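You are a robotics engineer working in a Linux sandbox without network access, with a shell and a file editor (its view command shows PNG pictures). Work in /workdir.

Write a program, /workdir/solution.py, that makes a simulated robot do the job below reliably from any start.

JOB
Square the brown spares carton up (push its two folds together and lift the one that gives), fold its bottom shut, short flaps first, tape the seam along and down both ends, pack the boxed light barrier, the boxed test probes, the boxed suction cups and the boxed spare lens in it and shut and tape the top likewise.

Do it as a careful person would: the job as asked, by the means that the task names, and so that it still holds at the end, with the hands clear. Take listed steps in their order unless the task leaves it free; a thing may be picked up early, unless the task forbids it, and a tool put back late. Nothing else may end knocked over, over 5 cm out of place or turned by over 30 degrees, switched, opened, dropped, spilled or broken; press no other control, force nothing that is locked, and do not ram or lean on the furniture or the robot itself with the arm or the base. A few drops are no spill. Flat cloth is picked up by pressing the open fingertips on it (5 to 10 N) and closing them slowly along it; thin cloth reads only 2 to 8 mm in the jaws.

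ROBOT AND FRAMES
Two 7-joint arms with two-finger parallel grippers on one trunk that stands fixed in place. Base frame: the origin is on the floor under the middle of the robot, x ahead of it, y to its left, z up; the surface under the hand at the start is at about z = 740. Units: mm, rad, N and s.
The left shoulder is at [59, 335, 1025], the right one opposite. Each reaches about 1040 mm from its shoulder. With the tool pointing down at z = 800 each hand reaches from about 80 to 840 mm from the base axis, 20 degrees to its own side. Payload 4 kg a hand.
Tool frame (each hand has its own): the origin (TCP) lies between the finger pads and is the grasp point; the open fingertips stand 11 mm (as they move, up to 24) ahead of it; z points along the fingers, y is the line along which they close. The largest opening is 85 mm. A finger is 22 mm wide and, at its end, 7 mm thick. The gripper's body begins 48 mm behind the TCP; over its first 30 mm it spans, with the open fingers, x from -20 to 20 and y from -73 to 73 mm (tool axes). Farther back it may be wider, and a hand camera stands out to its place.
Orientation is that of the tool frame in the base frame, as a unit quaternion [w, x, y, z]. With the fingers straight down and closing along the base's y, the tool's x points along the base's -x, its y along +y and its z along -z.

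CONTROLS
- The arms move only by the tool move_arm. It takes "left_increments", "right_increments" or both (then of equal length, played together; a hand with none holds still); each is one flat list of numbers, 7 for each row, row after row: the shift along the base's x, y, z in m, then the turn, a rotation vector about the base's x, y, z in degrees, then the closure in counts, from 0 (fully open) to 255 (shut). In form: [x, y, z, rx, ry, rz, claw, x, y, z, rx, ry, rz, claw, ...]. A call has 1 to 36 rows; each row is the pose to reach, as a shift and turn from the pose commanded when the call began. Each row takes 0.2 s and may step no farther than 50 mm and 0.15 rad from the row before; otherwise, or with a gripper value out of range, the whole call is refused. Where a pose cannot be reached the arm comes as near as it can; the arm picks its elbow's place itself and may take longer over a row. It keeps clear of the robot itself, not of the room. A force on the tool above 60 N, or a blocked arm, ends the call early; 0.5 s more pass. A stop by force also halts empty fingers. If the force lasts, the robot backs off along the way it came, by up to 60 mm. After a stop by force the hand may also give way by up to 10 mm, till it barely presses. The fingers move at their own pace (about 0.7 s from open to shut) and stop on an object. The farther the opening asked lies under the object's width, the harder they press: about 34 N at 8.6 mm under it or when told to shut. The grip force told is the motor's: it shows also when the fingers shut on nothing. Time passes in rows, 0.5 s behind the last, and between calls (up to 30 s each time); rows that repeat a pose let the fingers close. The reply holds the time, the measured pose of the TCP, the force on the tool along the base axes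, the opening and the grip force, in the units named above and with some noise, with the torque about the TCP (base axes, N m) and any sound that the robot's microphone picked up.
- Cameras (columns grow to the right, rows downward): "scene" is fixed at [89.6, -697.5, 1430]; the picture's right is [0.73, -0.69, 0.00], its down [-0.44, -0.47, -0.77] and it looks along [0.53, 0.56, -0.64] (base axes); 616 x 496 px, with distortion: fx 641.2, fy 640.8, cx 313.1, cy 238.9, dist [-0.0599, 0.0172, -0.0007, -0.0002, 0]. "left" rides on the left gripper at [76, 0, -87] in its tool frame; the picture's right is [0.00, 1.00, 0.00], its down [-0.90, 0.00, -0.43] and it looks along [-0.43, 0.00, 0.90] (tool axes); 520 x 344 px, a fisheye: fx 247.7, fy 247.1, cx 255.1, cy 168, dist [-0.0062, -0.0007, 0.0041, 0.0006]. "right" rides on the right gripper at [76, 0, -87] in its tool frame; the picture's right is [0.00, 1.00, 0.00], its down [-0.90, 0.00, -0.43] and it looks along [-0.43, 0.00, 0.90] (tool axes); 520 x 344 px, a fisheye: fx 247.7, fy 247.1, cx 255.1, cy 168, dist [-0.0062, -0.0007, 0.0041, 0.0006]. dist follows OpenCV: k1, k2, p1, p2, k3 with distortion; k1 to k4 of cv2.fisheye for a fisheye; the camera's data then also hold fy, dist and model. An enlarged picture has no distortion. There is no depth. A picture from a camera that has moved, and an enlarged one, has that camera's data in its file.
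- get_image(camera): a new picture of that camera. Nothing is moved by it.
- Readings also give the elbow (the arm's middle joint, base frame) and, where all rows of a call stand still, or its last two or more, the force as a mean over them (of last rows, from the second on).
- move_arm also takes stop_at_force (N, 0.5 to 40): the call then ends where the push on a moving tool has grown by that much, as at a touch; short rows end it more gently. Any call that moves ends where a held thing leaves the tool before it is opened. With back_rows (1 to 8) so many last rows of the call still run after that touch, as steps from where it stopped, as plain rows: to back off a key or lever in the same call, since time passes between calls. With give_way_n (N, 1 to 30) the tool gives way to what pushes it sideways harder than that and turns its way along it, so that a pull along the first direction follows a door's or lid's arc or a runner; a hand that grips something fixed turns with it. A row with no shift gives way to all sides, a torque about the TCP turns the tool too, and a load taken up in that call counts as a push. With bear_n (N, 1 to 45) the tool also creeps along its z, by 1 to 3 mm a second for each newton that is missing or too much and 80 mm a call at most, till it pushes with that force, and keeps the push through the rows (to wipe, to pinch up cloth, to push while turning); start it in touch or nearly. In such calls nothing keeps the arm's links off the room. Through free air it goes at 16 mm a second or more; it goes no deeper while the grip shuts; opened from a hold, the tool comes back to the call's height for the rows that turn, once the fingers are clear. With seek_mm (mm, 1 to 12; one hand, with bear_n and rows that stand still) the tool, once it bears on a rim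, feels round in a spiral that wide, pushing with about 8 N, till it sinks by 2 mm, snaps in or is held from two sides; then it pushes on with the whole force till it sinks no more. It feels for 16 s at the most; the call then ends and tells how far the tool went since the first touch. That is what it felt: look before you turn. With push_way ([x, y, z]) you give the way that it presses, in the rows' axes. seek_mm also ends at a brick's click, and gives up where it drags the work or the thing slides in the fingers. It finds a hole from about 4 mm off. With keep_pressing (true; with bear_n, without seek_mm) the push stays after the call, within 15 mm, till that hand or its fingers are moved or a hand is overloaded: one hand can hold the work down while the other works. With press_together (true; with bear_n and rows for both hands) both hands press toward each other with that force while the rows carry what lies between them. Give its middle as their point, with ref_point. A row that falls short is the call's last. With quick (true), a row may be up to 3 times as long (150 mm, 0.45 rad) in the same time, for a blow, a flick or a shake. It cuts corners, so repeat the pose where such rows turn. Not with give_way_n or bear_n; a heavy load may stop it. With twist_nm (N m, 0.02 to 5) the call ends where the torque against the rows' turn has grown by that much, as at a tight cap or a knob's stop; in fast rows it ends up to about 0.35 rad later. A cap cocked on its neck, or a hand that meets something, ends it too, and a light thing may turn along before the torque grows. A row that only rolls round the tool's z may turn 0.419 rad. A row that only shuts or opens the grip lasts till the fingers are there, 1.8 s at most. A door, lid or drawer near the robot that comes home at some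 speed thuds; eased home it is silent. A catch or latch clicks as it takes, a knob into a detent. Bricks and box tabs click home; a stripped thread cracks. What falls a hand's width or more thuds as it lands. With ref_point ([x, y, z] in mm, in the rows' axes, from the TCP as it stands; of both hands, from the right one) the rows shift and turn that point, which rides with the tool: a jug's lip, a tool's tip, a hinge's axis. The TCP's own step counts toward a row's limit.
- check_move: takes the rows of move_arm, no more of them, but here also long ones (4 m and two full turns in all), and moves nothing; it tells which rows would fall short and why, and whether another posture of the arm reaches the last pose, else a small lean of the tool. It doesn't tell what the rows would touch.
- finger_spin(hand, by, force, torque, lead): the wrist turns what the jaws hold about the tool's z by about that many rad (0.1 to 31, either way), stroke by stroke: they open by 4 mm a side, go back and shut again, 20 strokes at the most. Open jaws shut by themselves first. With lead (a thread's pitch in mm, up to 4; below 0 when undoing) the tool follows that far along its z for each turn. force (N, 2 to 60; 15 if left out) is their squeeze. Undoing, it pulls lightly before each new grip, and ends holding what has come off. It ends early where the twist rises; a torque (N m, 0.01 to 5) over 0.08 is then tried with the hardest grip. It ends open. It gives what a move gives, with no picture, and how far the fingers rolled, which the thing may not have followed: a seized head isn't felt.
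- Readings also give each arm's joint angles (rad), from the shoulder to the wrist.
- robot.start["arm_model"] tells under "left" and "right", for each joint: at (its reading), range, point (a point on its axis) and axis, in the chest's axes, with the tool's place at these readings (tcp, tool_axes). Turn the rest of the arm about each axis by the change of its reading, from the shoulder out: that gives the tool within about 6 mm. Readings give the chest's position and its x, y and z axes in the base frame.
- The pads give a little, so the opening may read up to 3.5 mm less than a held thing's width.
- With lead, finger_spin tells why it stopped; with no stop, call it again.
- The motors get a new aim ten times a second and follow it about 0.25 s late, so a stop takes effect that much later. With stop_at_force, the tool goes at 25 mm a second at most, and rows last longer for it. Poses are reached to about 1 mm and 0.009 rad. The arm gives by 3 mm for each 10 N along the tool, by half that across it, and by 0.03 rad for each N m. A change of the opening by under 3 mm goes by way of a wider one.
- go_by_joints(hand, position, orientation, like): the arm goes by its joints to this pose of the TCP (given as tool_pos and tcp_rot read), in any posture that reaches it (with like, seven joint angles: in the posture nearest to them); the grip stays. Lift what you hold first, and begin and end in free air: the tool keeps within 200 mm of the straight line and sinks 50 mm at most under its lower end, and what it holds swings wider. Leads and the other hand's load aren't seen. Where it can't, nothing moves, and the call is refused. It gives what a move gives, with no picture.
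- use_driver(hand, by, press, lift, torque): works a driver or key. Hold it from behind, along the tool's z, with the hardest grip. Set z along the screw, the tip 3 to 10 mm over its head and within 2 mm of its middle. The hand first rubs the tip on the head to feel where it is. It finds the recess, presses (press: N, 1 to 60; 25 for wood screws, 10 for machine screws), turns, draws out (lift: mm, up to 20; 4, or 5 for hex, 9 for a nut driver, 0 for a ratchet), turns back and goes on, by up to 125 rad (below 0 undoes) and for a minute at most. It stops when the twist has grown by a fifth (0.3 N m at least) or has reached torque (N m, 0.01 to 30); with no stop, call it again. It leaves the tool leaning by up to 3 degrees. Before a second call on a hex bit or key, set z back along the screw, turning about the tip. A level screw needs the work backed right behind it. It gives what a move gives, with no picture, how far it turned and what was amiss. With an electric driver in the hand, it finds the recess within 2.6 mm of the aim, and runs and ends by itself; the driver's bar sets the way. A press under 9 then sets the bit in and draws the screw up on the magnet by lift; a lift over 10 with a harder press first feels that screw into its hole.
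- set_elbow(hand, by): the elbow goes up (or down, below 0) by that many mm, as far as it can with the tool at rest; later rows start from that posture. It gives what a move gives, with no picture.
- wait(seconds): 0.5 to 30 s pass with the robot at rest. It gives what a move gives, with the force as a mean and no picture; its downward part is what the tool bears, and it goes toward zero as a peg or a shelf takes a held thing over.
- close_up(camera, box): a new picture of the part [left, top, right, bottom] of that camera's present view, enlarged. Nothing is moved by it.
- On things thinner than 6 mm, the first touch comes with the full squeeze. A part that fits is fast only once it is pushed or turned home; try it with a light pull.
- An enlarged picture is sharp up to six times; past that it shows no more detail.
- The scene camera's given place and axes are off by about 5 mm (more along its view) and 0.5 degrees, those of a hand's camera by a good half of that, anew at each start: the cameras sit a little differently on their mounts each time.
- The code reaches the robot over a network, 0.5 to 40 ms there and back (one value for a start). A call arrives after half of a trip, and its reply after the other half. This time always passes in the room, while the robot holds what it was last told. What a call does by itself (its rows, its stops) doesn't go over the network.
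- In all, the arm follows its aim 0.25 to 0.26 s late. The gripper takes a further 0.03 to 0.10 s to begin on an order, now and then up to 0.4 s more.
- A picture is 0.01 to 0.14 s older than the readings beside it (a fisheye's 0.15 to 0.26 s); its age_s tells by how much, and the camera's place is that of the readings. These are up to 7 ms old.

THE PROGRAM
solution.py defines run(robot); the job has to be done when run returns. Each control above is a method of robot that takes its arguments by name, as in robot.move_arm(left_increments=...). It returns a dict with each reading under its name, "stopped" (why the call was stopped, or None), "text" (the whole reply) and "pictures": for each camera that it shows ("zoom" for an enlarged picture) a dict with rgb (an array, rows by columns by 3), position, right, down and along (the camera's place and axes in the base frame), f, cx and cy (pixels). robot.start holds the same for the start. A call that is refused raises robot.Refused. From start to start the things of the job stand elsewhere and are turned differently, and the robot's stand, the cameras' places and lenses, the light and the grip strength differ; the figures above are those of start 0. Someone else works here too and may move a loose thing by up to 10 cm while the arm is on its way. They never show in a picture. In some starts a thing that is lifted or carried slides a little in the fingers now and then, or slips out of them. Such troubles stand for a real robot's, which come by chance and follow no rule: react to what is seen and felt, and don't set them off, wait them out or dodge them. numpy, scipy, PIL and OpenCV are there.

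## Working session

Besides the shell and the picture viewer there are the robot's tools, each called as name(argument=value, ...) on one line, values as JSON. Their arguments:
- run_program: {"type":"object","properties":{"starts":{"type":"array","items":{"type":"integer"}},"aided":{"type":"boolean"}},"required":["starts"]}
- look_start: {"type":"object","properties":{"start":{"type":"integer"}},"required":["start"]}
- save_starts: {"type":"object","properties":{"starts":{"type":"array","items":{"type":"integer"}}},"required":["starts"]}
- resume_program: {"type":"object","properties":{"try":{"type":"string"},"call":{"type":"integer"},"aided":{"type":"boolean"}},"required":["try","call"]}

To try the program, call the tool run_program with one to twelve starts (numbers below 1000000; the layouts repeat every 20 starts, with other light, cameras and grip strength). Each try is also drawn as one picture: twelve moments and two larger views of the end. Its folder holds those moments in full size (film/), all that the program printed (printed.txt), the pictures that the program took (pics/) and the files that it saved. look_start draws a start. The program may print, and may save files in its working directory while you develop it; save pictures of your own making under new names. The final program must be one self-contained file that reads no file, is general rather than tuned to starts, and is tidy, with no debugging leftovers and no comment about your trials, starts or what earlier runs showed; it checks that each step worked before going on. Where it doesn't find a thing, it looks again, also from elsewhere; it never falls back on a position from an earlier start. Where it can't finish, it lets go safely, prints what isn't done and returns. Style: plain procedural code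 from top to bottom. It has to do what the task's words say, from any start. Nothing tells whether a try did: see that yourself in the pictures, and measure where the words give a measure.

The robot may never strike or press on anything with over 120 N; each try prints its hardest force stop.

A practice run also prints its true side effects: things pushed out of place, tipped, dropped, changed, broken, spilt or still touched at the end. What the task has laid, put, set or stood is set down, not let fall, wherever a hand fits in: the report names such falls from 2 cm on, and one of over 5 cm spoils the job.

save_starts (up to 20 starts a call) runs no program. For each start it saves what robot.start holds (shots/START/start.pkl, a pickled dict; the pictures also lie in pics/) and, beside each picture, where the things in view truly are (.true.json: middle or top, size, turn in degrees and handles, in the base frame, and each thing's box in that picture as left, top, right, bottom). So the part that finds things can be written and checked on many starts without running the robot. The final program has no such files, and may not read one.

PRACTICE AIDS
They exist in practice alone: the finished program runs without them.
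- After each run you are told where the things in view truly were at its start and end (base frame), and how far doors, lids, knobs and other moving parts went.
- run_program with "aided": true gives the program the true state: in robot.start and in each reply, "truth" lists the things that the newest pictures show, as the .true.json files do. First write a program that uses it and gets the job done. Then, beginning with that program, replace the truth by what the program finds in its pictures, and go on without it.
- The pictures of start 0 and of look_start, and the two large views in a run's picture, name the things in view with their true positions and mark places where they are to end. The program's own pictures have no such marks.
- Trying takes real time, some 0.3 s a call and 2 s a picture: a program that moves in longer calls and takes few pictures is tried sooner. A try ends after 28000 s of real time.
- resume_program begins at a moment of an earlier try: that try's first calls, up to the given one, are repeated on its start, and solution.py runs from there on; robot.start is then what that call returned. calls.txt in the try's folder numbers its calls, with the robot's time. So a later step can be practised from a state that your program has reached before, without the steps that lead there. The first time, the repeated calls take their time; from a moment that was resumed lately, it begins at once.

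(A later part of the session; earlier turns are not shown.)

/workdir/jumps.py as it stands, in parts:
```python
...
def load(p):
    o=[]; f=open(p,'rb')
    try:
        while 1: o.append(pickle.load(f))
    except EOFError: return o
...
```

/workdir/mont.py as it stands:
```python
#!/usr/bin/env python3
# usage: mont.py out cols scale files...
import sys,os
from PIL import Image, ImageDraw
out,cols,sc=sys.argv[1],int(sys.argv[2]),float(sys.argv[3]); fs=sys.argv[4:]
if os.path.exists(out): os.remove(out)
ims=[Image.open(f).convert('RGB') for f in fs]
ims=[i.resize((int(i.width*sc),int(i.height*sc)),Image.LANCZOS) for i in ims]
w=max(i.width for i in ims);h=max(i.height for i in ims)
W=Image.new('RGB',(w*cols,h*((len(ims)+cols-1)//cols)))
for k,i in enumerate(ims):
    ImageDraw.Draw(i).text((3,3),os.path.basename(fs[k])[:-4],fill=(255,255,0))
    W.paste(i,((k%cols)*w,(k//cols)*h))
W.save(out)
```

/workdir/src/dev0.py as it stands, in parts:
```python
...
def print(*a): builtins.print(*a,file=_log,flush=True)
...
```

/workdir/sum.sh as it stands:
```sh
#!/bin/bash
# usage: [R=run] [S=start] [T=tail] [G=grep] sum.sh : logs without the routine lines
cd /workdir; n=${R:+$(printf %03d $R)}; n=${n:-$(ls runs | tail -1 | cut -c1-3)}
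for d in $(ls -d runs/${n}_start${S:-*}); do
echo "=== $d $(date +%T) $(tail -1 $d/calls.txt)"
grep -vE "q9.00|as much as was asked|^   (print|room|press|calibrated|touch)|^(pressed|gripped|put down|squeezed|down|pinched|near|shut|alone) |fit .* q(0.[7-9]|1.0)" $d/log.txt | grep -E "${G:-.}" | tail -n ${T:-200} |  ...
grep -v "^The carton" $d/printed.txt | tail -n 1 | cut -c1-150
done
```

run_program(starts=[160,161,163,165,166,170,171,173,176,179], aided=true)

```text
start 160: the program ran to its end; ended at 960 s after 428 calls; force stops 0; side effects: none; picture: runs/088_start160/film.png
truly, at the start (base frame, mm): brown spares carton middle [565.0, -147.0, 742.0], turned -108.0 degrees; boxed light barrier middle [499.0, 59.0, 756.0], turned -104.0 degrees; brown spares carton inside top [523.0, -133.0, 813.0], turned -108.0 degrees; boxed test probes middle [384.0, -52.0, 753.0], turned -72.0 degrees; boxed suction cups middle [584.0, 58.0, 757.0], turned 76.0 degrees; boxed spare lens middle [705.0, 103.0, 760.0], turned -151.0 degrees; brown spares carton back bottom flap middle [439.0, -253.0, 751.0], turned to 0.0 degrees (shut 90.0, open 0.0); brown spares carton right bottom flap middle [434.0, -283.0, 744.0], turned to -0.0 degrees (shut 90.0, open 0.0); brown spares carton back wall middle [521.0, -280.0, 751.0], turned to 178.0 degrees (shut 90.0, open 0.0); cream tape roll middle [430.0, 310.0, 764.0], turned -90.0 degrees; brown spares carton back top flap middle [603.0, -307.0, 751.0], turned to 0.0 degrees (shut 90.0, open 0.0); brown spares carton front bottom flap middle [483.0, -120.0, 742.0], turned to 0.0 degrees (shut 90.0, open 0.0); red tape gun middle [539.0, -516.0, 769.0], turned 10.0 degrees; brown spares carton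 left bottom flap middle [496.0, -93.0, 748.0], turned to 0.0 degrees (shut 90.0, open 0.0); brown spares carton left wall middle [574.0, -118.0, 748.0], turned to 2.0 degrees (shut 90.0, open 0.0); brown spares carton front top flap middle [647.0, -174.0, 742.0], turned to 0.0 degrees (shut 90.0, open 0.0)
truly, at the end (base frame, mm): brown spares carton middle [529.0, -179.0, 792.0], turned -81.0 degrees; cream tape roll middle [430.0, 310.0, 764.0], turned -90.0 degrees; red tape gun middle [550.0, -517.0, 769.0], turned 9.0 degrees; brown spares carton right top flap middle [468.0, -257.0, 839.0], turned to 90.0 degrees (shut 90.0, open 0.0); brown spares carton right wall middle [474.0, -292.0, 792.0], turned to 88.5 degrees (shut 90.0, open 0.0); brown tape roll middle [460.0, -710.0, 764.0], turned -90.0 degrees; brown spares carton back top flap middle [423.0, -199.0, 843.0], turned to 90.2 degrees (shut 90.0, open 0.0); brown spares carton front top flap middle [494.0, -184.0, 843.0], turned to 90.3 degrees (shut 90.0, open 0.0); cream tape roll middle [700.0, 300.0, 764.0], turned -90.0 degrees
truly, parts that move: brown spares carton back bottom flap turns from 90 (shut) to 0 (open) degrees: 0 at the start, 0 to 90.3 on the way, 90 at the end; brown spares carton right bottom flap turns from 90 (shut) to 0 (open) degrees: -0 at the start, -0 to 93.9 on the way, 89.7 at the end; brown spares carton back wall turns from 90 (shut) to 0 (open) degrees: 178 at the start, 82 to 178 on the way, 91.5 at the end; brown spares carton back top flap turns from 90 (shut) to 0 (open) degrees: 0 at the start, -0.4 to 90.3 on the way, 90.2 at the end; brown spares carton front bottom flap turns from 90 (shut) to 0 (open) degrees: 0 at the start, 0 to 90.3 on the way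, 90 at the end; brown spares carton left bottom flap turns from 90 (shut) to 0 (open) degrees: 0 at the start, 0 to 95.9 on the way, 89.7 at the end; brown spares carton left wall turns from 90 (shut) to 0 (open) degrees: 2 at the start, 2 to 98.1 on the way, 88.5 at the end; brown spares carton front top flap turns from 90 (shut) to 0 (open) degrees: 0 at the start, -5.3 to 90.3 on the way, 90.3 at the end
The carton is packed, shut and taped.

start 161: the program ran to its end; ended at 958 s after 428 calls; force stops 0; side effects: none; picture: runs/088_start161/film.png
truly, at the start (base frame, mm): brown spares carton middle [406.0, -206.0, 742.0], turned -74.0 degrees; boxed light barrier middle [523.0, 175.0, 756.0], turned 17.0 degrees; brown spares carton inside top [363.0, -218.0, 813.0], turned -74.0 degrees; boxed test probes middle [375.0, -1.0, 753.0], turned 136.0 degrees; boxed suction cups middle [492.0, 66.0, 757.0], turned 0.0 degrees; boxed spare lens middle [488.0, -38.0, 760.0], turned -153.0 degrees; brown spares carton back top flap middle [527.0, -317.0, 751.0], turned to 0.0 degrees (shut 90.0, open 0.0); brown spares carton back wall middle [444.0, -341.0, 751.0], turned to 178.0 degrees (shut 90.0, open 0.0); brown spares carton right wall middle [453.0, -370.0, 744.0], turned to 2.0 degrees (shut 90.0, open 0.0); brown spares carton front top flap middle [489.0, -182.0, 742.0], turned to 0.0 degrees (shut 90.0, open 0.0); leaflet middle [815.0, -334.0, 873.0], turned -87.0 degrees; brown spares carton back bottom flap middle [361.0, -364.0, 751.0], turned to 0.0 degrees (shut 90.0, open 0.0); brown spares carton right bottom flap middle [373.0, -392.0, 744.0], turned to -0.0 degrees (shut 90.0, open 0.0); red tape gun middle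 [489.0, -566.0, 769.0], turned 10.0 degrees; brown spares carton left top flap middle [477.0, -155.0, 748.0], turned to 0.0 degrees (shut 90.0, open 0.0); brown spares carton left wall middle [398.0, -177.0, 748.0], turned to 2.0 degrees (shut 90.0, open 0.0)
truly, at the end (base frame, mm): brown spares carton middle [534.0, -179.0, 792.0], turned -81.0 degrees; cream tape roll middle [380.0, 260.0, 764.0], turned -90.0 degrees; red tape gun middle [492.0, -569.0, 769.0], turned 9.0 degrees; brown spares carton right top flap middle [472.0, -257.0, 839.0], turned to 90.0 degrees (shut 90.0, open 0.0); brown spares carton right wall middle [479.0, -292.0, 792.0], turned to 88.5 degrees (shut 90.0, open 0.0); cream tape roll middle [650.0, 250.0, 764.0], turned -90.0 degrees; brown spares carton back top flap middle [427.0, -199.0, 843.0], turned to 90.2 degrees (shut 90.0, open 0.0); brown tape roll middle [410.0, -760.0, 764.0], turned -90.0 degrees; brown spares carton front top flap middle [498.0, -184.0, 843.0], turned to 90.3 degrees (shut 90.0, open 0.0)
truly, parts that move: brown spares carton back top flap turns from 90 (shut) to 0 (open) degrees: 0 at the start, -1.1 to 90.3 on the way, 90.2 at the end; brown spares carton back wall turns from 90 (shut) to 0 (open) degrees: 178 at the start, 82.5 to 178 on the way, 91.5 at the end; brown spares carton right wall turns from 90 (shut) to 0 (open) degrees: 2 at the start, 2 to 97.5 on the way, 88.5 at the end; brown spares carton front top flap turns from 90 (shut) to 0 (open) degrees: 0 at the start, -6.8 to 90.3 on the way, 90.3 at the end; brown spares carton back bottom flap turns from 90 (shut) to 0 (open) degrees: 0 at the start, 0 to 90.3 on the way, 90 at the end; brown spares carton right bottom flap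 turns from 90 (shut) to 0 (open) degrees: -0 at the start, -0 to 93.4 on the way, 89.7 at the end; brown spares carton left top flap turns from 90 (shut) to 0 (open) degrees: 0 at the start, 0 to 92.3 on the way, 90 at the end; brown spares carton left wall turns from 90 (shut) to 0 (open) degrees: 2 at the start, 2 to 97.5 on the way, 88.5 at the end
The carton is packed, shut and taped.

start 163: the program ran to its end; ended at 950 s after 418 calls; force stops 0; side effects: none; picture: runs/088_start163/film.png
truly, at the start (base frame, mm): brown spares carton middle [333.0, -188.0, 742.0], turned -93.0 degrees; boxed light barrier middle [231.0, 115.0, 756.0], turned 86.0 degrees; brown spares carton inside top [288.0, -186.0, 813.0], turned -93.0 degrees; boxed test probes middle [565.0, 77.0, 753.0], turned -170.0 degrees; boxed suction cups middle [378.0, -33.0, 757.0], turned 0.0 degrees; boxed spare lens middle [364.0, 122.0, 760.0], turned -65.0 degrees; red tape gun middle [389.0, -516.0, 769.0], turned 10.0 degrees; brown spares carton back top flap middle [412.0, -332.0, 751.0], turned to 0.0 degrees (shut 90.0, open 0.0); leaflet middle [714.0, -273.0, 873.0], turned -92.0 degrees; brown spares carton back wall middle [326.0, -328.0, 751.0], turned to 178.0 degrees (shut 90.0, open 0.0); brown spares carton front top flap middle [419.0, -193.0, 742.0], turned to 0.0 degrees (shut 90.0, open 0.0); cream tape roll middle [550.0, 300.0, 764.0], turned -90.0 degrees; brown spares carton left top flap middle [417.0, -162.0, 748.0], turned to 0.0 degrees (shut 90.0, open 0.0); brown spares carton back bottom flap middle [239.0, -323.0, 751.0], turned to 0.0 degrees (shut 90.0, open 0.0); black antistatic tote middle [750.0, 220.0, 767.0],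 turned -85.0 degrees; brown tape roll middle [530.0, -710.0, 764.0], turned -90.0 degrees
truly, at the end (base frame, mm): brown spares carton middle [535.0, -182.0, 792.0], turned -81.0 degrees; red tape gun middle [394.0, -520.0, 769.0], turned 15.0 degrees; cream tape roll middle [550.0, 300.0, 764.0], turned -90.0 degrees; brown spares carton right top flap middle [474.0, -261.0, 839.0], turned to 90.0 degrees (shut 90.0, open 0.0); cream tape roll middle [280.0, 310.0, 764.0], turned -90.0 degrees; brown spares carton right wall middle [481.0, -296.0, 792.0], turned to 88.5 degrees (shut 90.0, open 0.0); brown tape roll middle [530.0, -710.0, 764.0], turned -90.0 degrees; brown tape roll middle [310.0, -710.0, 764.0], turned -90.0 degrees; brown spares carton back top flap middle [429.0, -203.0, 843.0], turned to 90.2 degrees (shut 90.0, open 0.0); brown spares carton front top flap middle [500.0, -188.0, 843.0], turned to 90.3 degrees (shut 90.0, open 0.0)
truly, parts that move: brown spares carton back top flap turns from 90 (shut) to 0 (open) degrees: 0 at the start, 0 to 90.3 on the way, 90.2 at the end; brown spares carton back wall turns from 90 (shut) to 0 (open) degrees: 178 at the start, 83.2 to 178 on the way, 91.5 at the end; brown spares carton front top flap turns from 90 (shut) to 0 (open) degrees: 0 at the start, -5.5 to 90.3 on the way, 90.3 at the end; brown spares carton left top flap turns from 90 (shut) to 0 (open) degrees: 0 at the start, 0 to 91.7 on the way, 90 at the end; brown spares carton back bottom flap turns from 90 (shut) to 0 (open) degrees: 0 at the start, -0.1 to 90.3 on the way, 90 at the end; brown spares carton left wall turns from 90 (shut) to 0 (open) degrees: 2 at the start, 2 to 96.8 on the way, 88.5 at the end; brown spares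 carton front bottom flap turns from 90 (shut) to 0 (open) degrees: 0 at the start, 0 to 90.3 on the way, 90 at the end; brown spares carton right top flap turns from 90 (shut) to 0 (open) degrees: -0 at the start, -0 to 92.3 on the way, 90 at the end
The carton is packed, shut and taped.

start 165: the program ran to its end; ended at 959 s after 435 calls; force stops 0; side effects: none; picture: runs/088_start165/film.png
truly, at the start (base frame, mm): brown spares carton middle [331.0, -165.0, 742.0], turned -80.0 degrees; boxed light barrier middle [262.0, 131.0, 756.0], turned 5.0 degrees; brown spares carton inside top [287.0, -173.0, 813.0], turned -80.0 degrees; boxed test probes middle [517.0, -2.0, 753.0], turned 56.0 degrees; boxed suction cups middle [409.0, 70.0, 757.0], turned -93.0 degrees; boxed spare lens middle [449.0, 184.0, 760.0], turned 51.0 degrees; brown spares carton back top flap middle [441.0, -287.0, 751.0], turned to 0.0 degrees (shut 90.0, open 0.0); brown spares carton right top flap middle [443.0, -317.0, 744.0], turned to -0.0 degrees (shut 90.0, open 0.0); cream tape roll middle [550.0, 300.0, 764.0], turned -90.0 degrees; brown spares carton back wall middle [356.0, -302.0, 751.0], turned to 178.0 degrees (shut 90.0, open 0.0); brown spares carton front top flap middle [416.0, -149.0, 742.0], turned to 0.0 degrees (shut 90.0, open 0.0); brown spares carton right wall middle [362.0, -332.0, 744.0], turned to 2.0 degrees (shut 90.0, open 0.0); brown spares carton left top flap middle [407.0, -120.0, 748.0], turned to 0.0 degrees (shut 90.0, open 0.0); leaflet middle [747.0, -224.0, 873.0], turned -90.0 degrees; brown spares carton left wall middle [326.0, -135.0, 748.0], turned to 2.0 degrees (shut 90.0, open 0.0); brown spares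 carton back bottom flap middle [271.0, -318.0, 751.0], turned to 0.0 degrees (shut 90.0, open 0.0)
truly, at the end (base frame, mm): brown spares carton middle [532.0, -181.0, 792.0], turned -82.0 degrees; red tape gun middle [395.0, -522.0, 769.0], turned 15.0 degrees; cream tape roll middle [550.0, 300.0, 764.0], turned -90.0 degrees; brown spares carton right top flap middle [470.0, -259.0, 839.0], turned to 90.0 degrees (shut 90.0, open 0.0); cream tape roll middle [280.0, 310.0, 764.0], turned -90.0 degrees; brown spares carton right wall middle [476.0, -294.0, 792.0], turned to 88.7 degrees (shut 90.0, open 0.0); brown tape roll middle [530.0, -710.0, 764.0], turned -90.0 degrees; brown tape roll middle [310.0, -710.0, 764.0], turned -90.0 degrees; brown spares carton back top flap middle [426.0, -200.0, 843.0], turned to 90.2 degrees (shut 90.0, open 0.0); brown spares carton front top flap middle [497.0, -187.0, 843.0], turned to 90.3 degrees (shut 90.0, open 0.0)
truly, parts that move: brown spares carton back top flap turns from 90 (shut) to 0 (open) degrees: 0 at the start, -0.1 to 90.3 on the way, 90.2 at the end; brown spares carton right top flap turns from 90 (shut) to 0 (open) degrees: -0 at the start, -0 to 90.4 on the way, 90 at the end; brown spares carton back wall turns from 90 (shut) to 0 (open) degrees: 178 at the start, 84.4 to 178 on the way, 91.3 at the end; brown spares carton front top flap turns from 90 (shut) to 0 (open) degrees: 0 at the start, -6 to 90.3 on the way, 90.3 at the end; brown spares carton right wall turns from 90 (shut) to 0 (open) degrees: 2 at the start, 2 to 95.6 on the way, 88.7 at the end; brown spares carton left top flap turns from 90 (shut) to 0 (open) degrees: 0 at the start, 0 to 90.6 on the way, 90 at the end;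 brown spares carton left wall turns from 90 (shut) to 0 (open) degrees: 2 at the start, 2 to 95.6 on the way, 88.7 at the end; brown spares carton back bottom flap turns from 90 (shut) to 0 (open) degrees: 0 at the start, 0 to 90.3 on the way, 90 at the end
The carton is packed, shut and taped.

start 166: the program ran to its end; ended at 1066 s after 481 calls; force stops 0; side effects: none; picture: runs/088_start166/film.png
truly, at the start (base frame, mm): brown spares carton middle [381.0, -187.0, 742.0], turned 0.0 degrees; boxed light barrier middle [230.0, 56.0, 756.0], turned 88.0 degrees; brown spares carton inside top [381.0, -232.0, 813.0], turned 0.0 degrees; boxed test probes middle [436.0, 71.0, 753.0], turned -71.0 degrees; boxed suction cups middle [357.0, 75.0, 757.0], turned 101.0 degrees; boxed spare lens middle [561.0, 163.0, 760.0], turned 80.0 degrees; brown spares carton back bottom flap middle [521.0, -273.0, 751.0], turned to 0.0 degrees (shut 90.0, open 0.0); brown spares carton back wall middle [521.0, -187.0, 751.0], turned to 178.0 degrees (shut 90.0, open 0.0); brown spares carton front bottom flap middle [381.0, -274.0, 742.0], turned to 0.0 degrees (shut 90.0, open 0.0); leaflet middle [734.0, -165.0, 873.0], turned -85.0 degrees; brown spares carton left bottom flap middle [351.0, -270.0, 748.0], turned to 0.0 degrees (shut 90.0, open 0.0); red tape gun middle [389.0, -516.0, 769.0], turned 10.0 degrees; brown spares carton back top flap middle [521.0, -100.0, 751.0], turned to 0.0 degrees (shut 90.0, open 0.0); brown spares carton right top flap middle [551.0, -104.0, 744.0], turned to -0.0 degrees (shut 90.0, open 0.0); brown spares carton left wall middle [351.0, -188.0, 748.0], turned to 2.0 degrees (shut 90.0, open 0.0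); cream tape roll middle [550.0, 300.0, 764.0], turned -90.0 degrees
truly, at the end (base frame, mm): brown spares carton middle [534.0, -181.0, 792.0], turned -83.0 degrees; red tape gun middle [392.0, -520.0, 769.0], turned 13.0 degrees; cream tape roll middle [550.0, 300.0, 764.0], turned -90.0 degrees; brown spares carton right top flap middle [470.0, -257.0, 839.0], turned to 90.0 degrees (shut 90.0, open 0.0); cream tape roll middle [280.0, 310.0, 764.0], turned -90.0 degrees; brown spares carton right wall middle [475.0, -292.0, 792.0], turned to 88.4 degrees (shut 90.0, open 0.0); brown tape roll middle [530.0, -710.0, 764.0], turned -90.0 degrees; brown tape roll middle [310.0, -710.0, 764.0], turned -90.0 degrees; brown spares carton back top flap middle [427.0, -197.0, 843.0], turned to 90.2 degrees (shut 90.0, open 0.0); brown spares carton front top flap middle [499.0, -185.0, 843.0], turned to 90.3 degrees (shut 90.0, open 0.0)
truly, parts that move: brown spares carton back bottom flap turns from 90 (shut) to 0 (open) degrees: 0 at the start, 0 to 90.3 on the way, 90 at the end; brown spares carton back wall turns from 90 (shut) to 0 (open) degrees: 178 at the start, 82.1 to 178 on the way, 91.6 at the end; brown spares carton front bottom flap turns from 90 (shut) to 0 (open) degrees: 0 at the start, 0 to 90.3 on the way, 90 at the end; brown spares carton left bottom flap turns from 90 (shut) to 0 (open) degrees: 0 at the start, 0 to 95.7 on the way, 89.7 at the end; brown spares carton back top flap turns from 90 (shut) to 0 (open) degrees: 0 at the start, -0.3 to 90.3 on the way, 90.2 at the end; brown spares carton right top flap turns from 90 (shut) to 0 (open) degrees: -0 at the start, -0 to 92.1 on the way, 90 at the end; brown spares carton left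 wall turns from 90 (shut) to 0 (open) degrees: 2 at the start, 2 to 97.9 on the way, 88.4 at the end; brown spares carton left top flap turns from 90 (shut) to 0 (open) degrees: 0 at the start, 0 to 91.9 on the way, 90 at the end
Packing is interrupted: the boxed spare lens has slipped out of the fingers.
The carton is packed, shut and taped.

start 170: the program ran to its end; ended at 1149 s after 521 calls; force stops 0; side effects: none; picture: runs/088_start170/film.png
truly, at the start (base frame, mm): brown spares carton middle [451.0, -160.0, 742.0], turned -80.0 degrees; boxed light barrier middle [329.0, 42.0, 756.0], turned 95.0 degrees; brown spares carton inside top [407.0, -167.0, 813.0], turned -80.0 degrees; boxed test probes middle [417.0, 24.0, 753.0], turned -47.0 degrees; boxed suction cups middle [576.0, 144.0, 757.0], turned -11.0 degrees; boxed spare lens middle [389.0, 201.0, 760.0], turned -89.0 degrees; cream tape roll middle [600.0, 300.0, 764.0], turned -90.0 degrees; brown spares carton back wall middle [474.0, -298.0, 751.0], turned to 178.0 degrees (shut 90.0, open 0.0); brown spares carton back top flap middle [560.0, -283.0, 751.0], turned to 0.0 degrees (shut 90.0, open 0.0); brown spares carton back bottom flap middle [389.0, -312.0, 751.0], turned to 0.0 degrees (shut 90.0, open 0.0); brown spares carton left wall middle [446.0, -130.0, 748.0], turned to 2.0 degrees (shut 90.0, open 0.0); brown spares carton front top flap middle [536.0, -145.0, 742.0], turned to 0.0 degrees (shut 90.0, open 0.0); brown spares carton left top flap middle [527.0, -116.0, 748.0], turned to 0.0 degrees (shut 90.0, open 0.0); cream tape roll middle [330.0, 310.0, 764.0], turned -90.0 degrees; brown spares carton front bottom flap middle [366.0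, -174.0, 742.0], turned to 0.0 degrees (shut 90.0, open 0.0); brown spares carton left bottom flap middle [365.0, -144.0, 748.0], turned to 0.0 degrees (shut 90.0, open 0.0)
truly, at the end (base frame, mm): brown spares carton middle [532.0, -181.0, 792.0], turned -83.0 degrees; red tape gun middle [455.0, -520.0, 769.0], turned 10.0 degrees; cream tape roll middle [330.0, 310.0, 764.0], turned -90.0 degrees; brown spares carton right top flap middle [469.0, -258.0, 839.0], turned to 90.0 degrees (shut 90.0, open 0.0); cream tape roll middle [600.0, 300.0, 764.0], turned -90.0 degrees; brown spares carton right wall middle [474.0, -293.0, 792.0], turned to 88.3 degrees (shut 90.0, open 0.0); brown tape roll middle [362.0, -718.0, 764.0], turned -91.0 degrees; brown spares carton back top flap middle [426.0, -199.0, 843.0], turned to 90.2 degrees (shut 90.0, open 0.0); brown tape roll middle [580.0, -710.0, 764.0], turned -90.0 degrees; brown spares carton front top flap middle [497.0, -186.0, 843.0], turned to 90.3 degrees (shut 90.0, open 0.0)
truly, parts that move: brown spares carton back wall turns from 90 (shut) to 0 (open) degrees: 178 at the start, 84 to 178 on the way, 91.7 at the end; brown spares carton back top flap turns from 90 (shut) to 0 (open) degrees: 0 at the start, -1.1 to 90.4 on the way, 90.2 at the end; brown spares carton back bottom flap turns from 90 (shut) to 0 (open) degrees: 0 at the start, 0 to 90.3 on the way, 90 at the end; brown spares carton left wall turns from 90 (shut) to 0 (open) degrees: 2 at the start, 2 to 96 on the way, 88.3 at the end; brown spares carton front top flap turns from 90 (shut) to 0 (open) degrees: 0 at the start, -4 to 90.3 on the way, 90.3 at the end; brown spares carton left top flap turns from 90 (shut) to 0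 (open) degrees: 0 at the start, 0 to 91.3 on the way, 90 at the end; brown spares carton front bottom flap turns from 90 (shut) to 0 (open) degrees: 0 at the start, 0 to 90.4 on the way, 90 at the end; brown spares carton left bottom flap turns from 90 (shut) to 0 (open) degrees: 0 at the start, 0 to 94.8 on the way, 89.7 at the end
Taping is broken off and begun again: the tape gun has slipped out of the fingers.
The carton is packed, shut and taped.

start 171: the program ran to its end; ended at 1025 s after 468 calls; force stops 0; side effects: none; picture: runs/088_start171/film.png
truly, at the start (base frame, mm): brown spares carton middle [405.0, -185.0, 742.0], turned -85.0 degrees; boxed light barrier middle [326.0, 70.0, 756.0], turned 147.0 degrees; brown spares carton inside top [360.0, -189.0, 813.0], turned -85.0 degrees; boxed test probes middle [382.0, 175.0, 753.0], turned 25.0 degrees; boxed suction cups middle [590.0, -34.0, 757.0], turned -96.0 degrees; boxed spare lens middle [450.0, 69.0, 760.0], turned 174.0 degrees; cream tape roll middle [600.0, 300.0, 764.0], turned -90.0 degrees; brown spares carton back wall middle [418.0, -324.0, 751.0], turned to 178.0 degrees (shut 90.0, open 0.0); brown spares carton back top flap middle [504.0, -316.0, 751.0], turned to 0.0 degrees (shut 90.0, open 0.0); brown spares carton left top flap middle [484.0, -148.0, 748.0], turned to 0.0 degrees (shut 90.0, open 0.0); brown spares carton back bottom flap middle [332.0, -332.0, 751.0], turned to 0.0 degrees (shut 90.0, open 0.0); brown spares carton front top flap middle [491.0, -177.0, 742.0], turned to 0.0 degrees (shut 90.0, open 0.0); brown spares carton left wall middle [402.0, -155.0, 748.0], turned to 2.0 degrees (shut 90.0, open 0.0); red tape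 gun middle [439.0, -516.0, 769.0], turned 10.0 degrees; brown spares carton front bottom flap middle [319.0, -193.0, 742.0], turned to 0.0 degrees (shut 90.0, open 0.0); black antistatic tote middle [800.0, 220.0, 767.0], turned -85.0 degrees
truly, at the end (base frame, mm): brown spares carton middle [529.0, -181.0, 792.0], turned -81.0 degrees; red tape gun middle [440.0, -520.0, 769.0], turned 9.0 degrees; cream tape roll middle [330.0, 310.0, 764.0], turned -90.0 degrees; brown spares carton right top flap middle [468.0, -259.0, 839.0], turned to 90.0 degrees (shut 90.0, open 0.0); cream tape roll middle [600.0, 300.0, 764.0], turned -90.0 degrees; brown spares carton right wall middle [474.0, -294.0, 792.0], turned to 88.8 degrees (shut 90.0, open 0.0); brown tape roll middle [360.0, -710.0, 764.0], turned -90.0 degrees; brown spares carton back top flap middle [423.0, -201.0, 843.0], turned to 90.2 degrees (shut 90.0, open 0.0); brown tape roll middle [580.0, -710.0, 764.0], turned -90.0 degrees; brown spares carton front top flap middle [494.0, -187.0, 843.0], turned to 90.3 degrees (shut 90.0, open 0.0)
truly, parts that move: brown spares carton back wall turns from 90 (shut) to 0 (open) degrees: 178 at the start, 82.4 to 178 on the way, 91.2 at the end; brown spares carton back top flap turns from 90 (shut) to 0 (open) degrees: 0 at the start, -1.1 to 90.3 on the way, 90.2 at the end; brown spares carton left top flap turns from 90 (shut) to 0 (open) degrees: 0 at the start, 0 to 91.9 on the way, 90 at the end; brown spares carton back bottom flap turns from 90 (shut) to 0 (open) degrees: 0 at the start, 0 to 90.3 on the way, 90 at the end; brown spares carton front top flap turns from 90 (shut) to 0 (open) degrees: 0 at the start, -5.5 to 90.3 on the way,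 90.3 at the end; brown spares carton left wall turns from 90 (shut) to 0 (open) degrees: 2 at the start, 2 to 97.6 on the way, 88.8 at the end; brown spares carton front bottom flap turns from 90 (shut) to 0 (open) degrees: 0 at the start, 0 to 90.4 on the way, 90 at the end; brown spares carton left bottom flap turns from 90 (shut) to 0 (open) degrees: 0 at the start, 0 to 94.6 on the way, 89.7 at the end
Packing is interrupted: the boxed test probes has slipped out of the fingers.
The carton is packed, shut and taped.

start 173: the program ran to its end; ended at 978 s after 419 calls; force stops 0; side effects: none; picture: runs/088_start173/film.png
truly, at the start (base frame, mm): brown spares carton middle [437.0, -36.0, 742.0], turned -99.0 degrees; boxed light barrier middle [398.0, 217.0, 756.0], turned -121.0 degrees; brown spares carton inside top [393.0, -29.0, 813.0], turned -99.0 degrees; boxed test probes middle [505.0, 209.0, 753.0], turned 63.0 degrees; boxed suction cups middle [536.0, 292.0, 757.0], turned -175.0 degrees; boxed spare lens middle [603.0, 203.0, 760.0], turned -148.0 degrees; brown spares carton front top flap middle [522.0, -50.0, 742.0], turned to 0.0 degrees (shut 90.0, open 0.0); brown spares carton left top flap middle [523.0, -19.0, 748.0], turned to 0.0 degrees (shut 90.0, open 0.0); brown spares carton back top flap middle [501.0, -188.0, 751.0], turned to 0.0 degrees (shut 90.0, open 0.0); brown spares carton left wall middle [442.0, -7.0, 748.0], turned to 2.0 degrees (shut 90.0, open 0.0); brown spares carton right top flap middle [492.0, -217.0, 744.0], turned to -0.0 degrees (shut 90.0, open 0.0); brown spares carton back wall middle [416.0, -175.0, 751.0], turned to 178.0 degrees (shut 90.0, open 0.0); brown spares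 carton right wall middle [411.0, -204.0, 744.0], turned to 2.0 degrees (shut 90.0, open 0.0); cream tape roll middle [380.0, 410.0, 764.0], turned -90.0 degrees; brown spares carton left bottom flap middle [360.0, 6.0, 748.0], turned to 0.0 degrees (shut 90.0, open 0.0); leaflet middle [803.0, -29.0, 873.0], turned -86.0 degrees
truly, at the end (base frame, mm): brown spares carton middle [538.0, -171.0, 792.0], turned -81.0 degrees; brown tape roll middle [410.0, -610.0, 764.0], turned -90.0 degrees; red tape gun middle [502.0, -424.0, 769.0], turned 19.0 degrees; cream tape roll middle [380.0, 410.0, 764.0], turned -90.0 degrees; brown spares carton right top flap middle [477.0, -249.0, 839.0], turned to 90.0 degrees (shut 90.0, open 0.0); brown spares carton right wall middle [483.0, -284.0, 792.0], turned to 88.4 degrees (shut 90.0, open 0.0); brown tape roll middle [630.0, -610.0, 764.0], turned -90.0 degrees; brown spares carton back top flap middle [432.0, -191.0, 843.0], turned to 90.2 degrees (shut 90.0, open 0.0); cream tape roll middle [650.0, 400.0, 764.0], turned -90.0 degrees; brown spares carton front top flap middle [503.0, -176.0, 843.0], turned to 90.3 degrees (shut 90.0, open 0.0)
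truly, parts that move: brown spares carton front top flap turns from 90 (shut) to 0 (open) degrees: 0 at the start, -5.5 to 90.3 on the way, 90.3 at the end; brown spares carton left top flap turns from 90 (shut) to 0 (open) degrees: 0 at the start, 0 to 90.4 on the way, 90 at the end; brown spares carton back top flap turns from 90 (shut) to 0 (open) degrees: 0 at the start, -1.3 to 90.3 on the way, 90.2 at the end; brown spares carton left wall turns from 90 (shut) to 0 (open) degrees: 2 at the start, 2 to 97.6 on the way, 88.4 at the end; brown spares carton right top flap turns from 90 (shut) to 0 (open) degrees: -0 at the start, -0 to 90.7 on the way, 90 at the end; brown spares carton back wall turns from 90 (shut) to 0 (open) degrees: 178 at the start, 82.4 to 178 on the way, 91.6 at the end; brown spares carton right wall turns from 90 (shut) to 0 (open) degrees: 2 at the start, 2 to 97.6 on the way, 88.4 at the end; brown spares carton left bottom flap turns from 90 (shut) to 0 (open) degrees: 0 at the start, 0 to 95.9 on the way, 89.7 at the end
The carton is packed, shut and taped.

start 176: the program ran to its end; ended at 376 s after 181 calls; force stops 0; side effects: none; picture: runs/088_start176/film.png
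truly, at the start (base frame, mm): brown spares carton middle [385.0, -78.0, 742.0], turned -103.0 degrees; boxed light barrier middle [474.0, 95.0, 756.0], turned 77.0 degrees; brown spares carton inside top [341.0, -68.0, 813.0], turned -103.0 degrees; boxed test probes middle [440.0, 214.0, 753.0], turned -160.0 degrees; boxed suction cups middle [612.0, 133.0, 757.0], turned -142.0 degrees; boxed spare lens middle [319.0, 181.0, 760.0], turned -166.0 degrees; cream tape roll middle [600.0, 300.0, 764.0], turned -90.0 degrees; brown spares carton back top flap middle [439.0, -233.0, 751.0], turned to 0.0 degrees (shut 90.0, open 0.0); leaflet middle [703.0, -195.0, 873.0], turned -89.0 degrees; brown spares carton back wall middle [354.0, -214.0, 751.0], turned to 178.0 degrees (shut 90.0, open 0.0); brown spares carton front top flap middle [469.0, -96.0, 742.0], turned to 0.0 degrees (shut 90.0, open 0.0); brown spares carton left top flap middle [472.0, -66.0, 748.0], turned to 0.0 degrees (shut 90.0, open 0.0); cream tape roll middle [330.0, 310.0, 764.0], turned -90.0 degrees; brown spares carton left wall middle [391.0, -48.0, 748.0], turned to 2.0 degrees (shut 90.0, open 0.0); brown spares carton back bottom flap middle [270.0, -195.0, 751.0], turned to 0.0 degrees (shut 90.0, open 0.0); red tape gun middle [439.0, -516.0, 769.0], turned 10.0 degrees
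truly, at the end (base frame, mm): brown spares carton middle [391.0, -214.0, 861.0], turned -75.0 degrees; boxed light barrier middle [547.0, 197.0, 756.0], turned 76.0 degrees; brown spares carton inside top [460.0, -195.0, 906.0], turned -75.0 degrees; boxed test probes middle [440.0, 214.0, 753.0], turned -160.0 degrees; boxed suction cups middle [612.0, 133.0, 757.0], turned -142.0 degrees; boxed spare lens middle [319.0, 181.0, 760.0], turned -166.0 degrees; brown spares carton right bottom flap middle [478.0, -260.0, 910.0], turned to 87.2 degrees (shut 90.0, open 0.0); brown spares carton right wall middle [487.0, -294.0, 861.0], turned to 89.4 degrees (shut 90.0, open 0.0); red tape gun middle [451.0, -593.0, 767.0], turned 32.0 degrees; brown spares carton front bottom flap middle [418.0, -207.0, 934.0], turned to 51.7 degrees (shut 90.0, open 0.0); cream tape roll middle [330.0, 310.0, 764.0], turned -90.0 degrees; brown spares carton back bottom flap middle [503.0, -185.0, 934.0], turned to 51.6 degrees (shut 90.0, open 0.0); cream tape roll middle [600.0, 300.0, 764.0], turned -90.0 degrees; brown tape roll middle [361.0, -710.0, 764.0], turned -90.0 degrees; brown spares carton right top flap middle [487.0, -294.0, 779.0], turned to 0.0 degrees (shut 90.0, open 0.0); brown tape roll middle [580.0, -710.0, 764.0], turned -90.0 degrees
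truly, parts that move: brown spares carton back top flap turns from 90 (shut) to 0 (open) degrees: 0 at the start, 0 to 3.3 on the way, 1.4 at the end; brown spares carton back wall turns from 90 (shut) to 0 (open) degrees: 178 at the start, 83.7 to 178 on the way, 90.6 at the end; brown spares carton front top flap turns from 90 (shut) to 0 (open) degrees: 0 at the start, -2.4 to 1.8 on the way, -0.9 at the end; brown spares carton left top flap turns from 90 (shut) to 0 (open) degrees: 0 at the start, 0 to 0 on the way, 0 at the end; brown spares carton left wall turns from 90 (shut) to 0 (open) degrees: 2 at the start, 2 to 96.3 on the way, 89.4 at the end; brown spares carton back bottom flap turns from 90 (shut) to 0 (open) degrees: 0 at the start, 0 to 90.2 on the way, 51.6 at the end; brown spares carton left bottom flap turns from 90 (shut) to 0 (open) degrees: 0 at the start, 0 to 94.8 on the way, 87.2 at the end; brown spares carton right top flap turns from 90 (shut) to 0 (open) degrees: -0 at the start, -0 to -0 on the way, 0 at the end
Stopped: right hand out of reach, approached as far as the arm can: row 1 (row 1: joint 4 at its end (1 is at the shoulder); short by 10.0 mm and 0.0 rad). Not done: tape the bottom, turn the carton over, pack the boxes, fold the top shut, tape the top.

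start 179: the program ran to its end; ended at 993 s after 436 calls; force stops 0; side effects: none; picture: runs/088_start179/film.png
truly, at the start (base frame, mm): boxed light barrier middle [399.0, 196.0, 756.0], turned -107.0 degrees; brown spares carton inside top [612.0, -87.0, 813.0], turned 147.0 degrees; boxed test probes middle [391.0, 84.0, 753.0], turned -134.0 degrees; boxed suction cups middle [490.0, 196.0, 757.0], turned 59.0 degrees; boxed spare lens middle [583.0, 267.0, 760.0], turned 47.0 degrees; brown spares carton front top flap middle [542.0, -197.0, 742.0], turned to 0.0 degrees (shut 90.0, open 0.0); brown spares carton left top flap middle [569.0, -210.0, 748.0], turned to 0.0 degrees (shut 90.0, open 0.0); brown spares carton back top flap middle [424.0, -122.0, 751.0], turned to 0.0 degrees (shut 90.0, open 0.0); brown spares carton left wall middle [614.0, -141.0, 748.0], turned to 2.0 degrees (shut 90.0, open 0.0); brown spares carton back wall middle [470.0, -49.0, 751.0], turned to 178.0 degrees (shut 90.0, open 0.0); brown spares carton right top flap middle [401.0, -103.0, 744.0], turned to -0.0 degrees (shut 90.0, open 0.0); brown spares carton right wall middle [445.0, -33.0, 744.0], turned to 2.0 degrees (shut 90.0, open 0.0); brown spares carton left bottom flap middle [658.0, -71.0, 748.0], turned to 0.0 degrees (shut 90.0, open 0.0); brown spares carton front bottom flap middle [635.0, -52.0, 742.0], turned to 0.0 degrees (shut 90.0, open 0.0); cream tape roll middle [430.0, 360.0, 764.0], turned -90.0 degrees; brown spares carton back bottom flap middle [517.0, 24.0, 751.0], turned to 0.0 degrees (shut 90.0, open 0.0)
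truly, at the end (base frame, mm): brown spares carton middle [529.0, -180.0, 792.0], turned -81.0 degrees; cream tape roll middle [430.0, 360.0, 764.0], turned -90.0 degrees; red tape gun middle [544.0, -466.0, 769.0], turned 10.0 degrees; brown tape roll middle [460.0, -660.0, 764.0], turned -90.0 degrees; brown spares carton right top flap middle [467.0, -258.0, 839.0], turned to 90.0 degrees (shut 90.0, open 0.0); brown spares carton right wall middle [474.0, -293.0, 792.0], turned to 88.5 degrees (shut 90.0, open 0.0); brown spares carton back top flap middle [423.0, -199.0, 843.0], turned to 90.2 degrees (shut 90.0, open 0.0); brown spares carton front top flap middle [494.0, -185.0, 843.0], turned to 90.3 degrees (shut 90.0, open 0.0)
truly, parts that move: brown spares carton front top flap turns from 90 (shut) to 0 (open) degrees: 0 at the start, -4.7 to 90.3 on the way, 90.3 at the end; brown spares carton left top flap turns from 90 (shut) to 0 (open) degrees: 0 at the start, 0 to 91.8 on the way, 90 at the end; brown spares carton back top flap turns from 90 (shut) to 0 (open) degrees: 0 at the start, -0.9 to 90.3 on the way, 90.2 at the end; brown spares carton left wall turns from 90 (shut) to 0 (open) degrees: 2 at the start, 2 to 96.1 on the way, 88.5 at the end; brown spares carton back wall turns from 90 (shut) to 0 (open) degrees: 178 at the start, 83.9 to 178 on the way, 91.5 at the end; brown spares carton right top flap turns from 90 (shut) to 0 (open) degrees: -0 at the start, -0 to 91.9 on the way, 90 at the end; brown spares carton right wall turns from 90 (shut) to 0 (open) degrees: 2 at the start, 2 to 88.6 on the way, 88.5 at the end; brown spares carton left bottom flap turns from 90 (shut) to 0 (open) degrees: 0 at the start, 0 to 94.9 on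 the way, 89.7 at the end
The carton is packed, shut and taped.
```

```bash
cd /workdir; grep -E "stop:|SLIPPED|TROUBLE|NOT TAPED|FAILED|SHORT FLAPS" runs/088_*/log.txt | grep -v -e "as much as was asked" -e "left hand): the held thing left" | cut -c1-220; S=176 T=45 ./sum.sh
```

```text
runs/088_start166/log.txt:SLIPPED   t106 #47  F [-0.2  1.5 -0.2] [-0.1  0.3 -0.8] w 32 85 
runs/088_start166/log.txt:SLIPPED   t774 #342  F [-2.6 -2.5 -0.2] [ 0.  -1.2  0.1] w 38 49 {'thud': 1}
runs/088_start170/log.txt:   stop: stopped in row 8 (right hand): the held thing left the tool; the commanded pose is now the measured one F [-0.2 -0.8  0.4] [-0.1  0.1 -1.5]
runs/088_start170/log.txt:SLIPPED   t434 #180  F [-0.2 -0.8  0.4] [-0.1  0.1 -1.5] w 47 0 
runs/088_start170/log.txt:   stop: stopped (right hand): the held thing left the tool; the commanded pose is now the measured one
runs/088_start170/log.txt:SLIPPED   t823 #369  F [-0.9  1.9  7. ] [-0.9 -0.5  0.7] w 56 0 {'thud': 1}
runs/088_start170/log.txt:   TROUBLE the tape gun has slipped out of the fingers
runs/088_start171/log.txt:SLIPPED   t633 #280  F [-0.7 -0.8  0.4] [-0.4 -0.6 -0.2] w 32 48 {'thud': 1}
runs/088_start171/log.txt:   stop: stopped in row 8 (right hand): the held thing left the tool; the commanded pose is now the measured one F [-0.6  0.1  6.8] [0.7 0.5 1.2]
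runs/088_start171/log.txt:SLIPPED   t848 #393  F [-0.6  0.1  6.8] [0.7 0.5 1.2] w 56 0 
runs/088_start176/log.txt:SLIPPED   t296 #130  F [-1.1  1.5 14.1] [ 0.5 -0.2  0. ] w 57 0 {'thud': 1}
runs/088_start176/log.txt:   stop: right hand out of reach, approached as far as the arm can: row 1 (row 1: joint 4 at its end (1 is at the shoulder); short by 14.0 mm and 0.0 rad) F [-1.   0.7 13.5] [ 0.6  1.  -0.2]
runs/088_start176/log.txt:   stop: right hand out of reach, approached as far as the arm can: row 1 (row 1: joint 4 at its end (1 is at the shoulder); short by 10.0 mm and 0.0 rad) F [-1.7  0.5 13.7] [-0.4  0.4 -0.5]
runs/088_start176/log.txt:   stop: right hand out of reach, approached as far as the arm can: row 1 (row 1: joint 4 at its end (1 is at the shoulder); short by 10.0 mm and 0.0 rad) F [-1.7  0.4 14.5] [-1.4 -0.3 -0.6]
runs/088_start176/log.txt:FAILED    t360 #174 [394, -223, 861] -76.0 90 bb=90 bt=3 fb=90 ft=-2 lb=90 lw=90 rb=90 F [-1.7  0.4 14.5] [-1.4 -0.3 -0.6] w 56 34 
runs/088_start176/log.txt:   stop: right hand out of reach, approached as far as the arm can: row 2 (row 2: joint 4 at its end (1 is at the shoulder); short by 6.0 mm and 0.0 rad) F [-0.9 -1.9  9.6] [0.  0.  0.4]
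runs/088_start176/log.txt:   stop: right hand out of reach, approached as far as the arm can: row 1 (row 1: joint 4 at its end (1 is at the shoulder); short by 4.0 mm and 0.0 rad) F [-1.  -3.  10.1] [ 0.3 -0.4 -0.5]
runs/088_start176/log.txt:   stop: right hand out of reach, approached as far as the arm can: row 2 (row 2: joint 4 at its end (1 is at the shoulder); short by 10.0 mm and 0.0 rad) F [-1.2 -1.3  7.1] [-0.3  0.1  0.6]
=== runs/088_start176 19:06:58 181 376.2 s go_by_joints
STEP find the things
 plan 608 [383 -221] [468 -221] [450 -190]
STEP square the carton up
lifted t112 #46 F [0 0 -0] [0 0 0] w 46 85 
45 t169 #72 [463, -148, 742] -90 0 lw=43 F [1 4 2 ] [0 -4 2] w 47 47 
95 t173 #74 [458, -147, 749] -92 3 lw=96 F [-0 4 7] [0 -1 1] w 52 52 
 fit t186 carton [470 -152] -3 [80] q0.68 err [6 2] -0 th 75
STEP fold the bottom shut
shorts t237 #100 [390, -225, 861] -76 90 lb=93 lw=90 rb=92 F [0 -1 2] [-0 -1 5] w 60 86 
52 t249 #108 [389, -225, 861] -76 90 bb=51 lb=95 lw=90 rb=93 F [2 -0 2 ] [-1 -0 3] w 4 86 
held t268 #115 [393, -223, 861] -75 90 bb=89 bt=3 fb=90 ft=-2 lb=90 lw=90 rb=90 F [-2 2 14] [-0 0 0] w 57 85 
STEP tape the bottom
 handy 0 0 0
SLIPPED t296 #130 F [-1 1 14] [0 -0 0 ] w 57 0 {'thud': 1}
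 tape gun [389 -542 1021]
 fit t304 tape gun [699 -474] -63 q0.00 
 fit t304 tape gun [460 -595] 11 q0.27 
 fit t321 tape gun [835 -596] 89 q0.41 
 fit t321 tape gun [846 -660] 98 q0.43 
 fit t336 tape gun [378 -632] -153 q0.17 
 fit t336 tape gun [461 -593] 12 q0.26 
 stop: right hand out of reach, row 1 (row 1: joint 4 at its end ; short by 14 mm and 0 rad) F [-1 0 13] [0 1 -0]
 stop: right hand out of reach, row 1 (row 1: joint 4 at its end ; short by 10 mm and 0 rad) F [-1 0 13] [-0 0 -0]
 stop: right hand out of reach, row 1 (row 1: joint 4 at its end ; short by 10 mm and 0 rad) F [-1 0 14] [-1 -0 -0]
FAILED t360 #174 [394, -223, 861] -76 90 bb=90 bt=3 fb=90 ft=-2 lb=90 lw=90 rb=90 F [-1 0 14] [-1 -0 -0] w 56 34 
 q right hand out of reach, row 1 (row 1: joint 4 at its end ; short by 10 mm and 0 rad) [39 33 8 118 -113 42 -36] [-26 65 -1 1 1 113 -64]
 stop: right hand out of reach, row 2 (row 2: joint 4 at its end ; short by 6 mm and 0 rad) F [-0 -1 9] [0 0 0]
 stop: right hand out of reach, row 1 (row 1: joint 4 at its end ; short by 4 mm and 0 rad) F [-1 -3 10] [0 -0 -0]
 stop: right hand out of reach, row 2 (row 2: joint 4 at its end ; short by 10 mm and 0 rad) F [-1 -1 7] [-0 0 0]
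Stopped: right hand out of reach, approached as far as the arm can: row 1 (row 1: joint 4 at its end (1 is at the shoulder); short by 10.0 mm and 0.0 
```

```bash
cd /workdir && ls runs/088_start176/pics/*.png | tail -16; sed -n 126,181p runs/088_start176/calls.txt | tr '\n' ';' | cut -c1-1500; echo; tail -22 runs/088_start176/log.txt | head -14 | cut -c1-150; python3 - <<'E'
import pickle
f=open('runs/088_start176/calls.pkl','rb')
try:
  while 1:
    n,k,kw,r,*_=pickle.load(f)
    if n>125 and k=='get_image':
        for t in r.get('truth') or []:
            if 'gun' in t['name']: print(n,kw,{a:t[a] for a in t if a in('centre','yaw','tilt','size')})
except EOFError: pass
E
```

```text
runs/088_start176/pics/132_scene.png
runs/088_start176/pics/140_scene.png
runs/088_start176/pics/143_right.png
runs/088_start176/pics/148_right.png
runs/088_start176/pics/156_scene.png
runs/088_start176/pics/161_right.png
runs/088_start176/pics/165_right.png
runs/088_start176/pics/169_right.png
runs/088_start176/pics/173_right.png
runs/088_start176/pics/177_right.png
runs/088_start176/pics/181_right.png
runs/088_start176/pics/185_right.png
runs/088_start176/pics/189_right.png
runs/088_start176/pics/193_right.png
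runs/088_start176/pics/197_right.png
runs/088_start176/pics/203_scene.png
126 288.9 s move_arm;127 292.0 s move_arm;128 292.9 s move_arm;129 295.5 s move_arm;130 295.5 s get_image;131 296.8 s move_arm;132 301.4 s go_by_joints;133 302.5 s move_arm;134 303.5 s wait;135 303.5 s get_image;136 304.9 s move_arm;137 309.8 s go_by_joints;138 310.8 s wait;139 310.8 s get_image;140 313.0 s go_by_joints;141 314.0 s wait;142 314.0 s get_image;143 319.1 s go_by_joints;144 320.2 s move_arm;145 321.2 s wait;146 321.2 s get_image;147 322.6 s move_arm;148 326.3 s go_by_joints;149 327.3 s wait;150 327.3 s get_image;151 329.6 s go_by_joints;152 330.6 s wait;153 330.6 s get_image;154 334.2 s go_by_joints;155 335.3 s move_arm;156 336.3 s wait;157 336.3 s get_image;158 337.7 s move_arm;159 343.2 s go_by_joints;160 344.2 s wait;161 344.2 s get_image;162 346.3 s go_by_joints;163 347.3 s wait;164 347.3 s get_image;165 352.8 s go_by_joints;166 353.9 s move_arm;167 354.9 s wait;168 354.9 s get_image;169 356.1 s move_arm;170 357.3 s go_by_joints;171 358.2 s move_arm;172 359.2 s move_arm;173 359.9 s move_arm;174 359.9 s get_image;175 361.9 s move_arm;176 362.9 s move_arm;177 363.8 s move_arm;178 364.9 s move_arm;179 369.9 s go_by_joints;180 370.9 s move_arm;181 376.2 s go_by_joints;

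held      t268 #115 [393, -223, 861] -75.0 90 bb=89 bt=3 fb=90 ft=-2 lb=90 lw=90 rb=90 F [-2.2  2.4 14.1] [-0.5  0.4  0.4] w 57 85 
   fit t271 carton [ 463. -205.] 14.7 [90.6] q0.90 err [0.6 0.3] -0.3 th 90
STEP tape the bottom
   fit t282 tape gun [ 440. -517.] 9.9  q0.98 err [ 1.2 -0.9] -0.1
   handy 0 0 0
SLIPPED   t296 #130  F [-1.1  1.5 14.1] [ 0.5 -0.2  0. ] w 57 0 {'thud': 1}
    tape gun [ 389.  -542.5 1021.6]
   fit t304 tape gun [ 699. -474.] -63.2  q0.00 
   fit t304 tape gun [ 460. -595.] 11.2  q0.27 
   fit t321 tape gun [ 835. -596.] 89.8  q0.41 
   fit t321 tape gun [ 846. -660.] 98.0  q0.43 
   fit t336 tape gun [ 378. -632.] -153.9  q0.17 
   fit t336 tape gun [ 461. -593.] 12.0  q0.26 
   fit t355 tape gun [ 866. -752.] -89.9  q0.75 
```

```bash
cd /workdir && ./mont.py v/a.png 2 1 runs/088_start176/pics/{161,177,193,197}_right.png && python3 - <<'E'
import pickle
f=open('runs/088_start176/calls.pkl','rb')
try:
  while 1:
    n,k,kw,r,*_=pickle.load(f)
    if n>125 and k=='get_image':
        print(n,kw,[{a:t[a] for a in t if a in('centre','yaw','tilt')} for t in r.get('truth') or [] if 'tape gun' in t['name']])
except EOFError: pass
E
```

```text
130 {'camera': 'scene'} []
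135 {'camera': 'right'} []
139 {'camera': 'right'} []
142 {'camera': 'right'} []
146 {'camera': 'right'} []
150 {'camera': 'right'} []
153 {'camera': 'right'} []
157 {'camera': 'right'} []
161 {'camera': 'right'} []
164 {'camera': 'right'} []
168 {'camera': 'right'} []
174 {'camera': 'scene'} []
```

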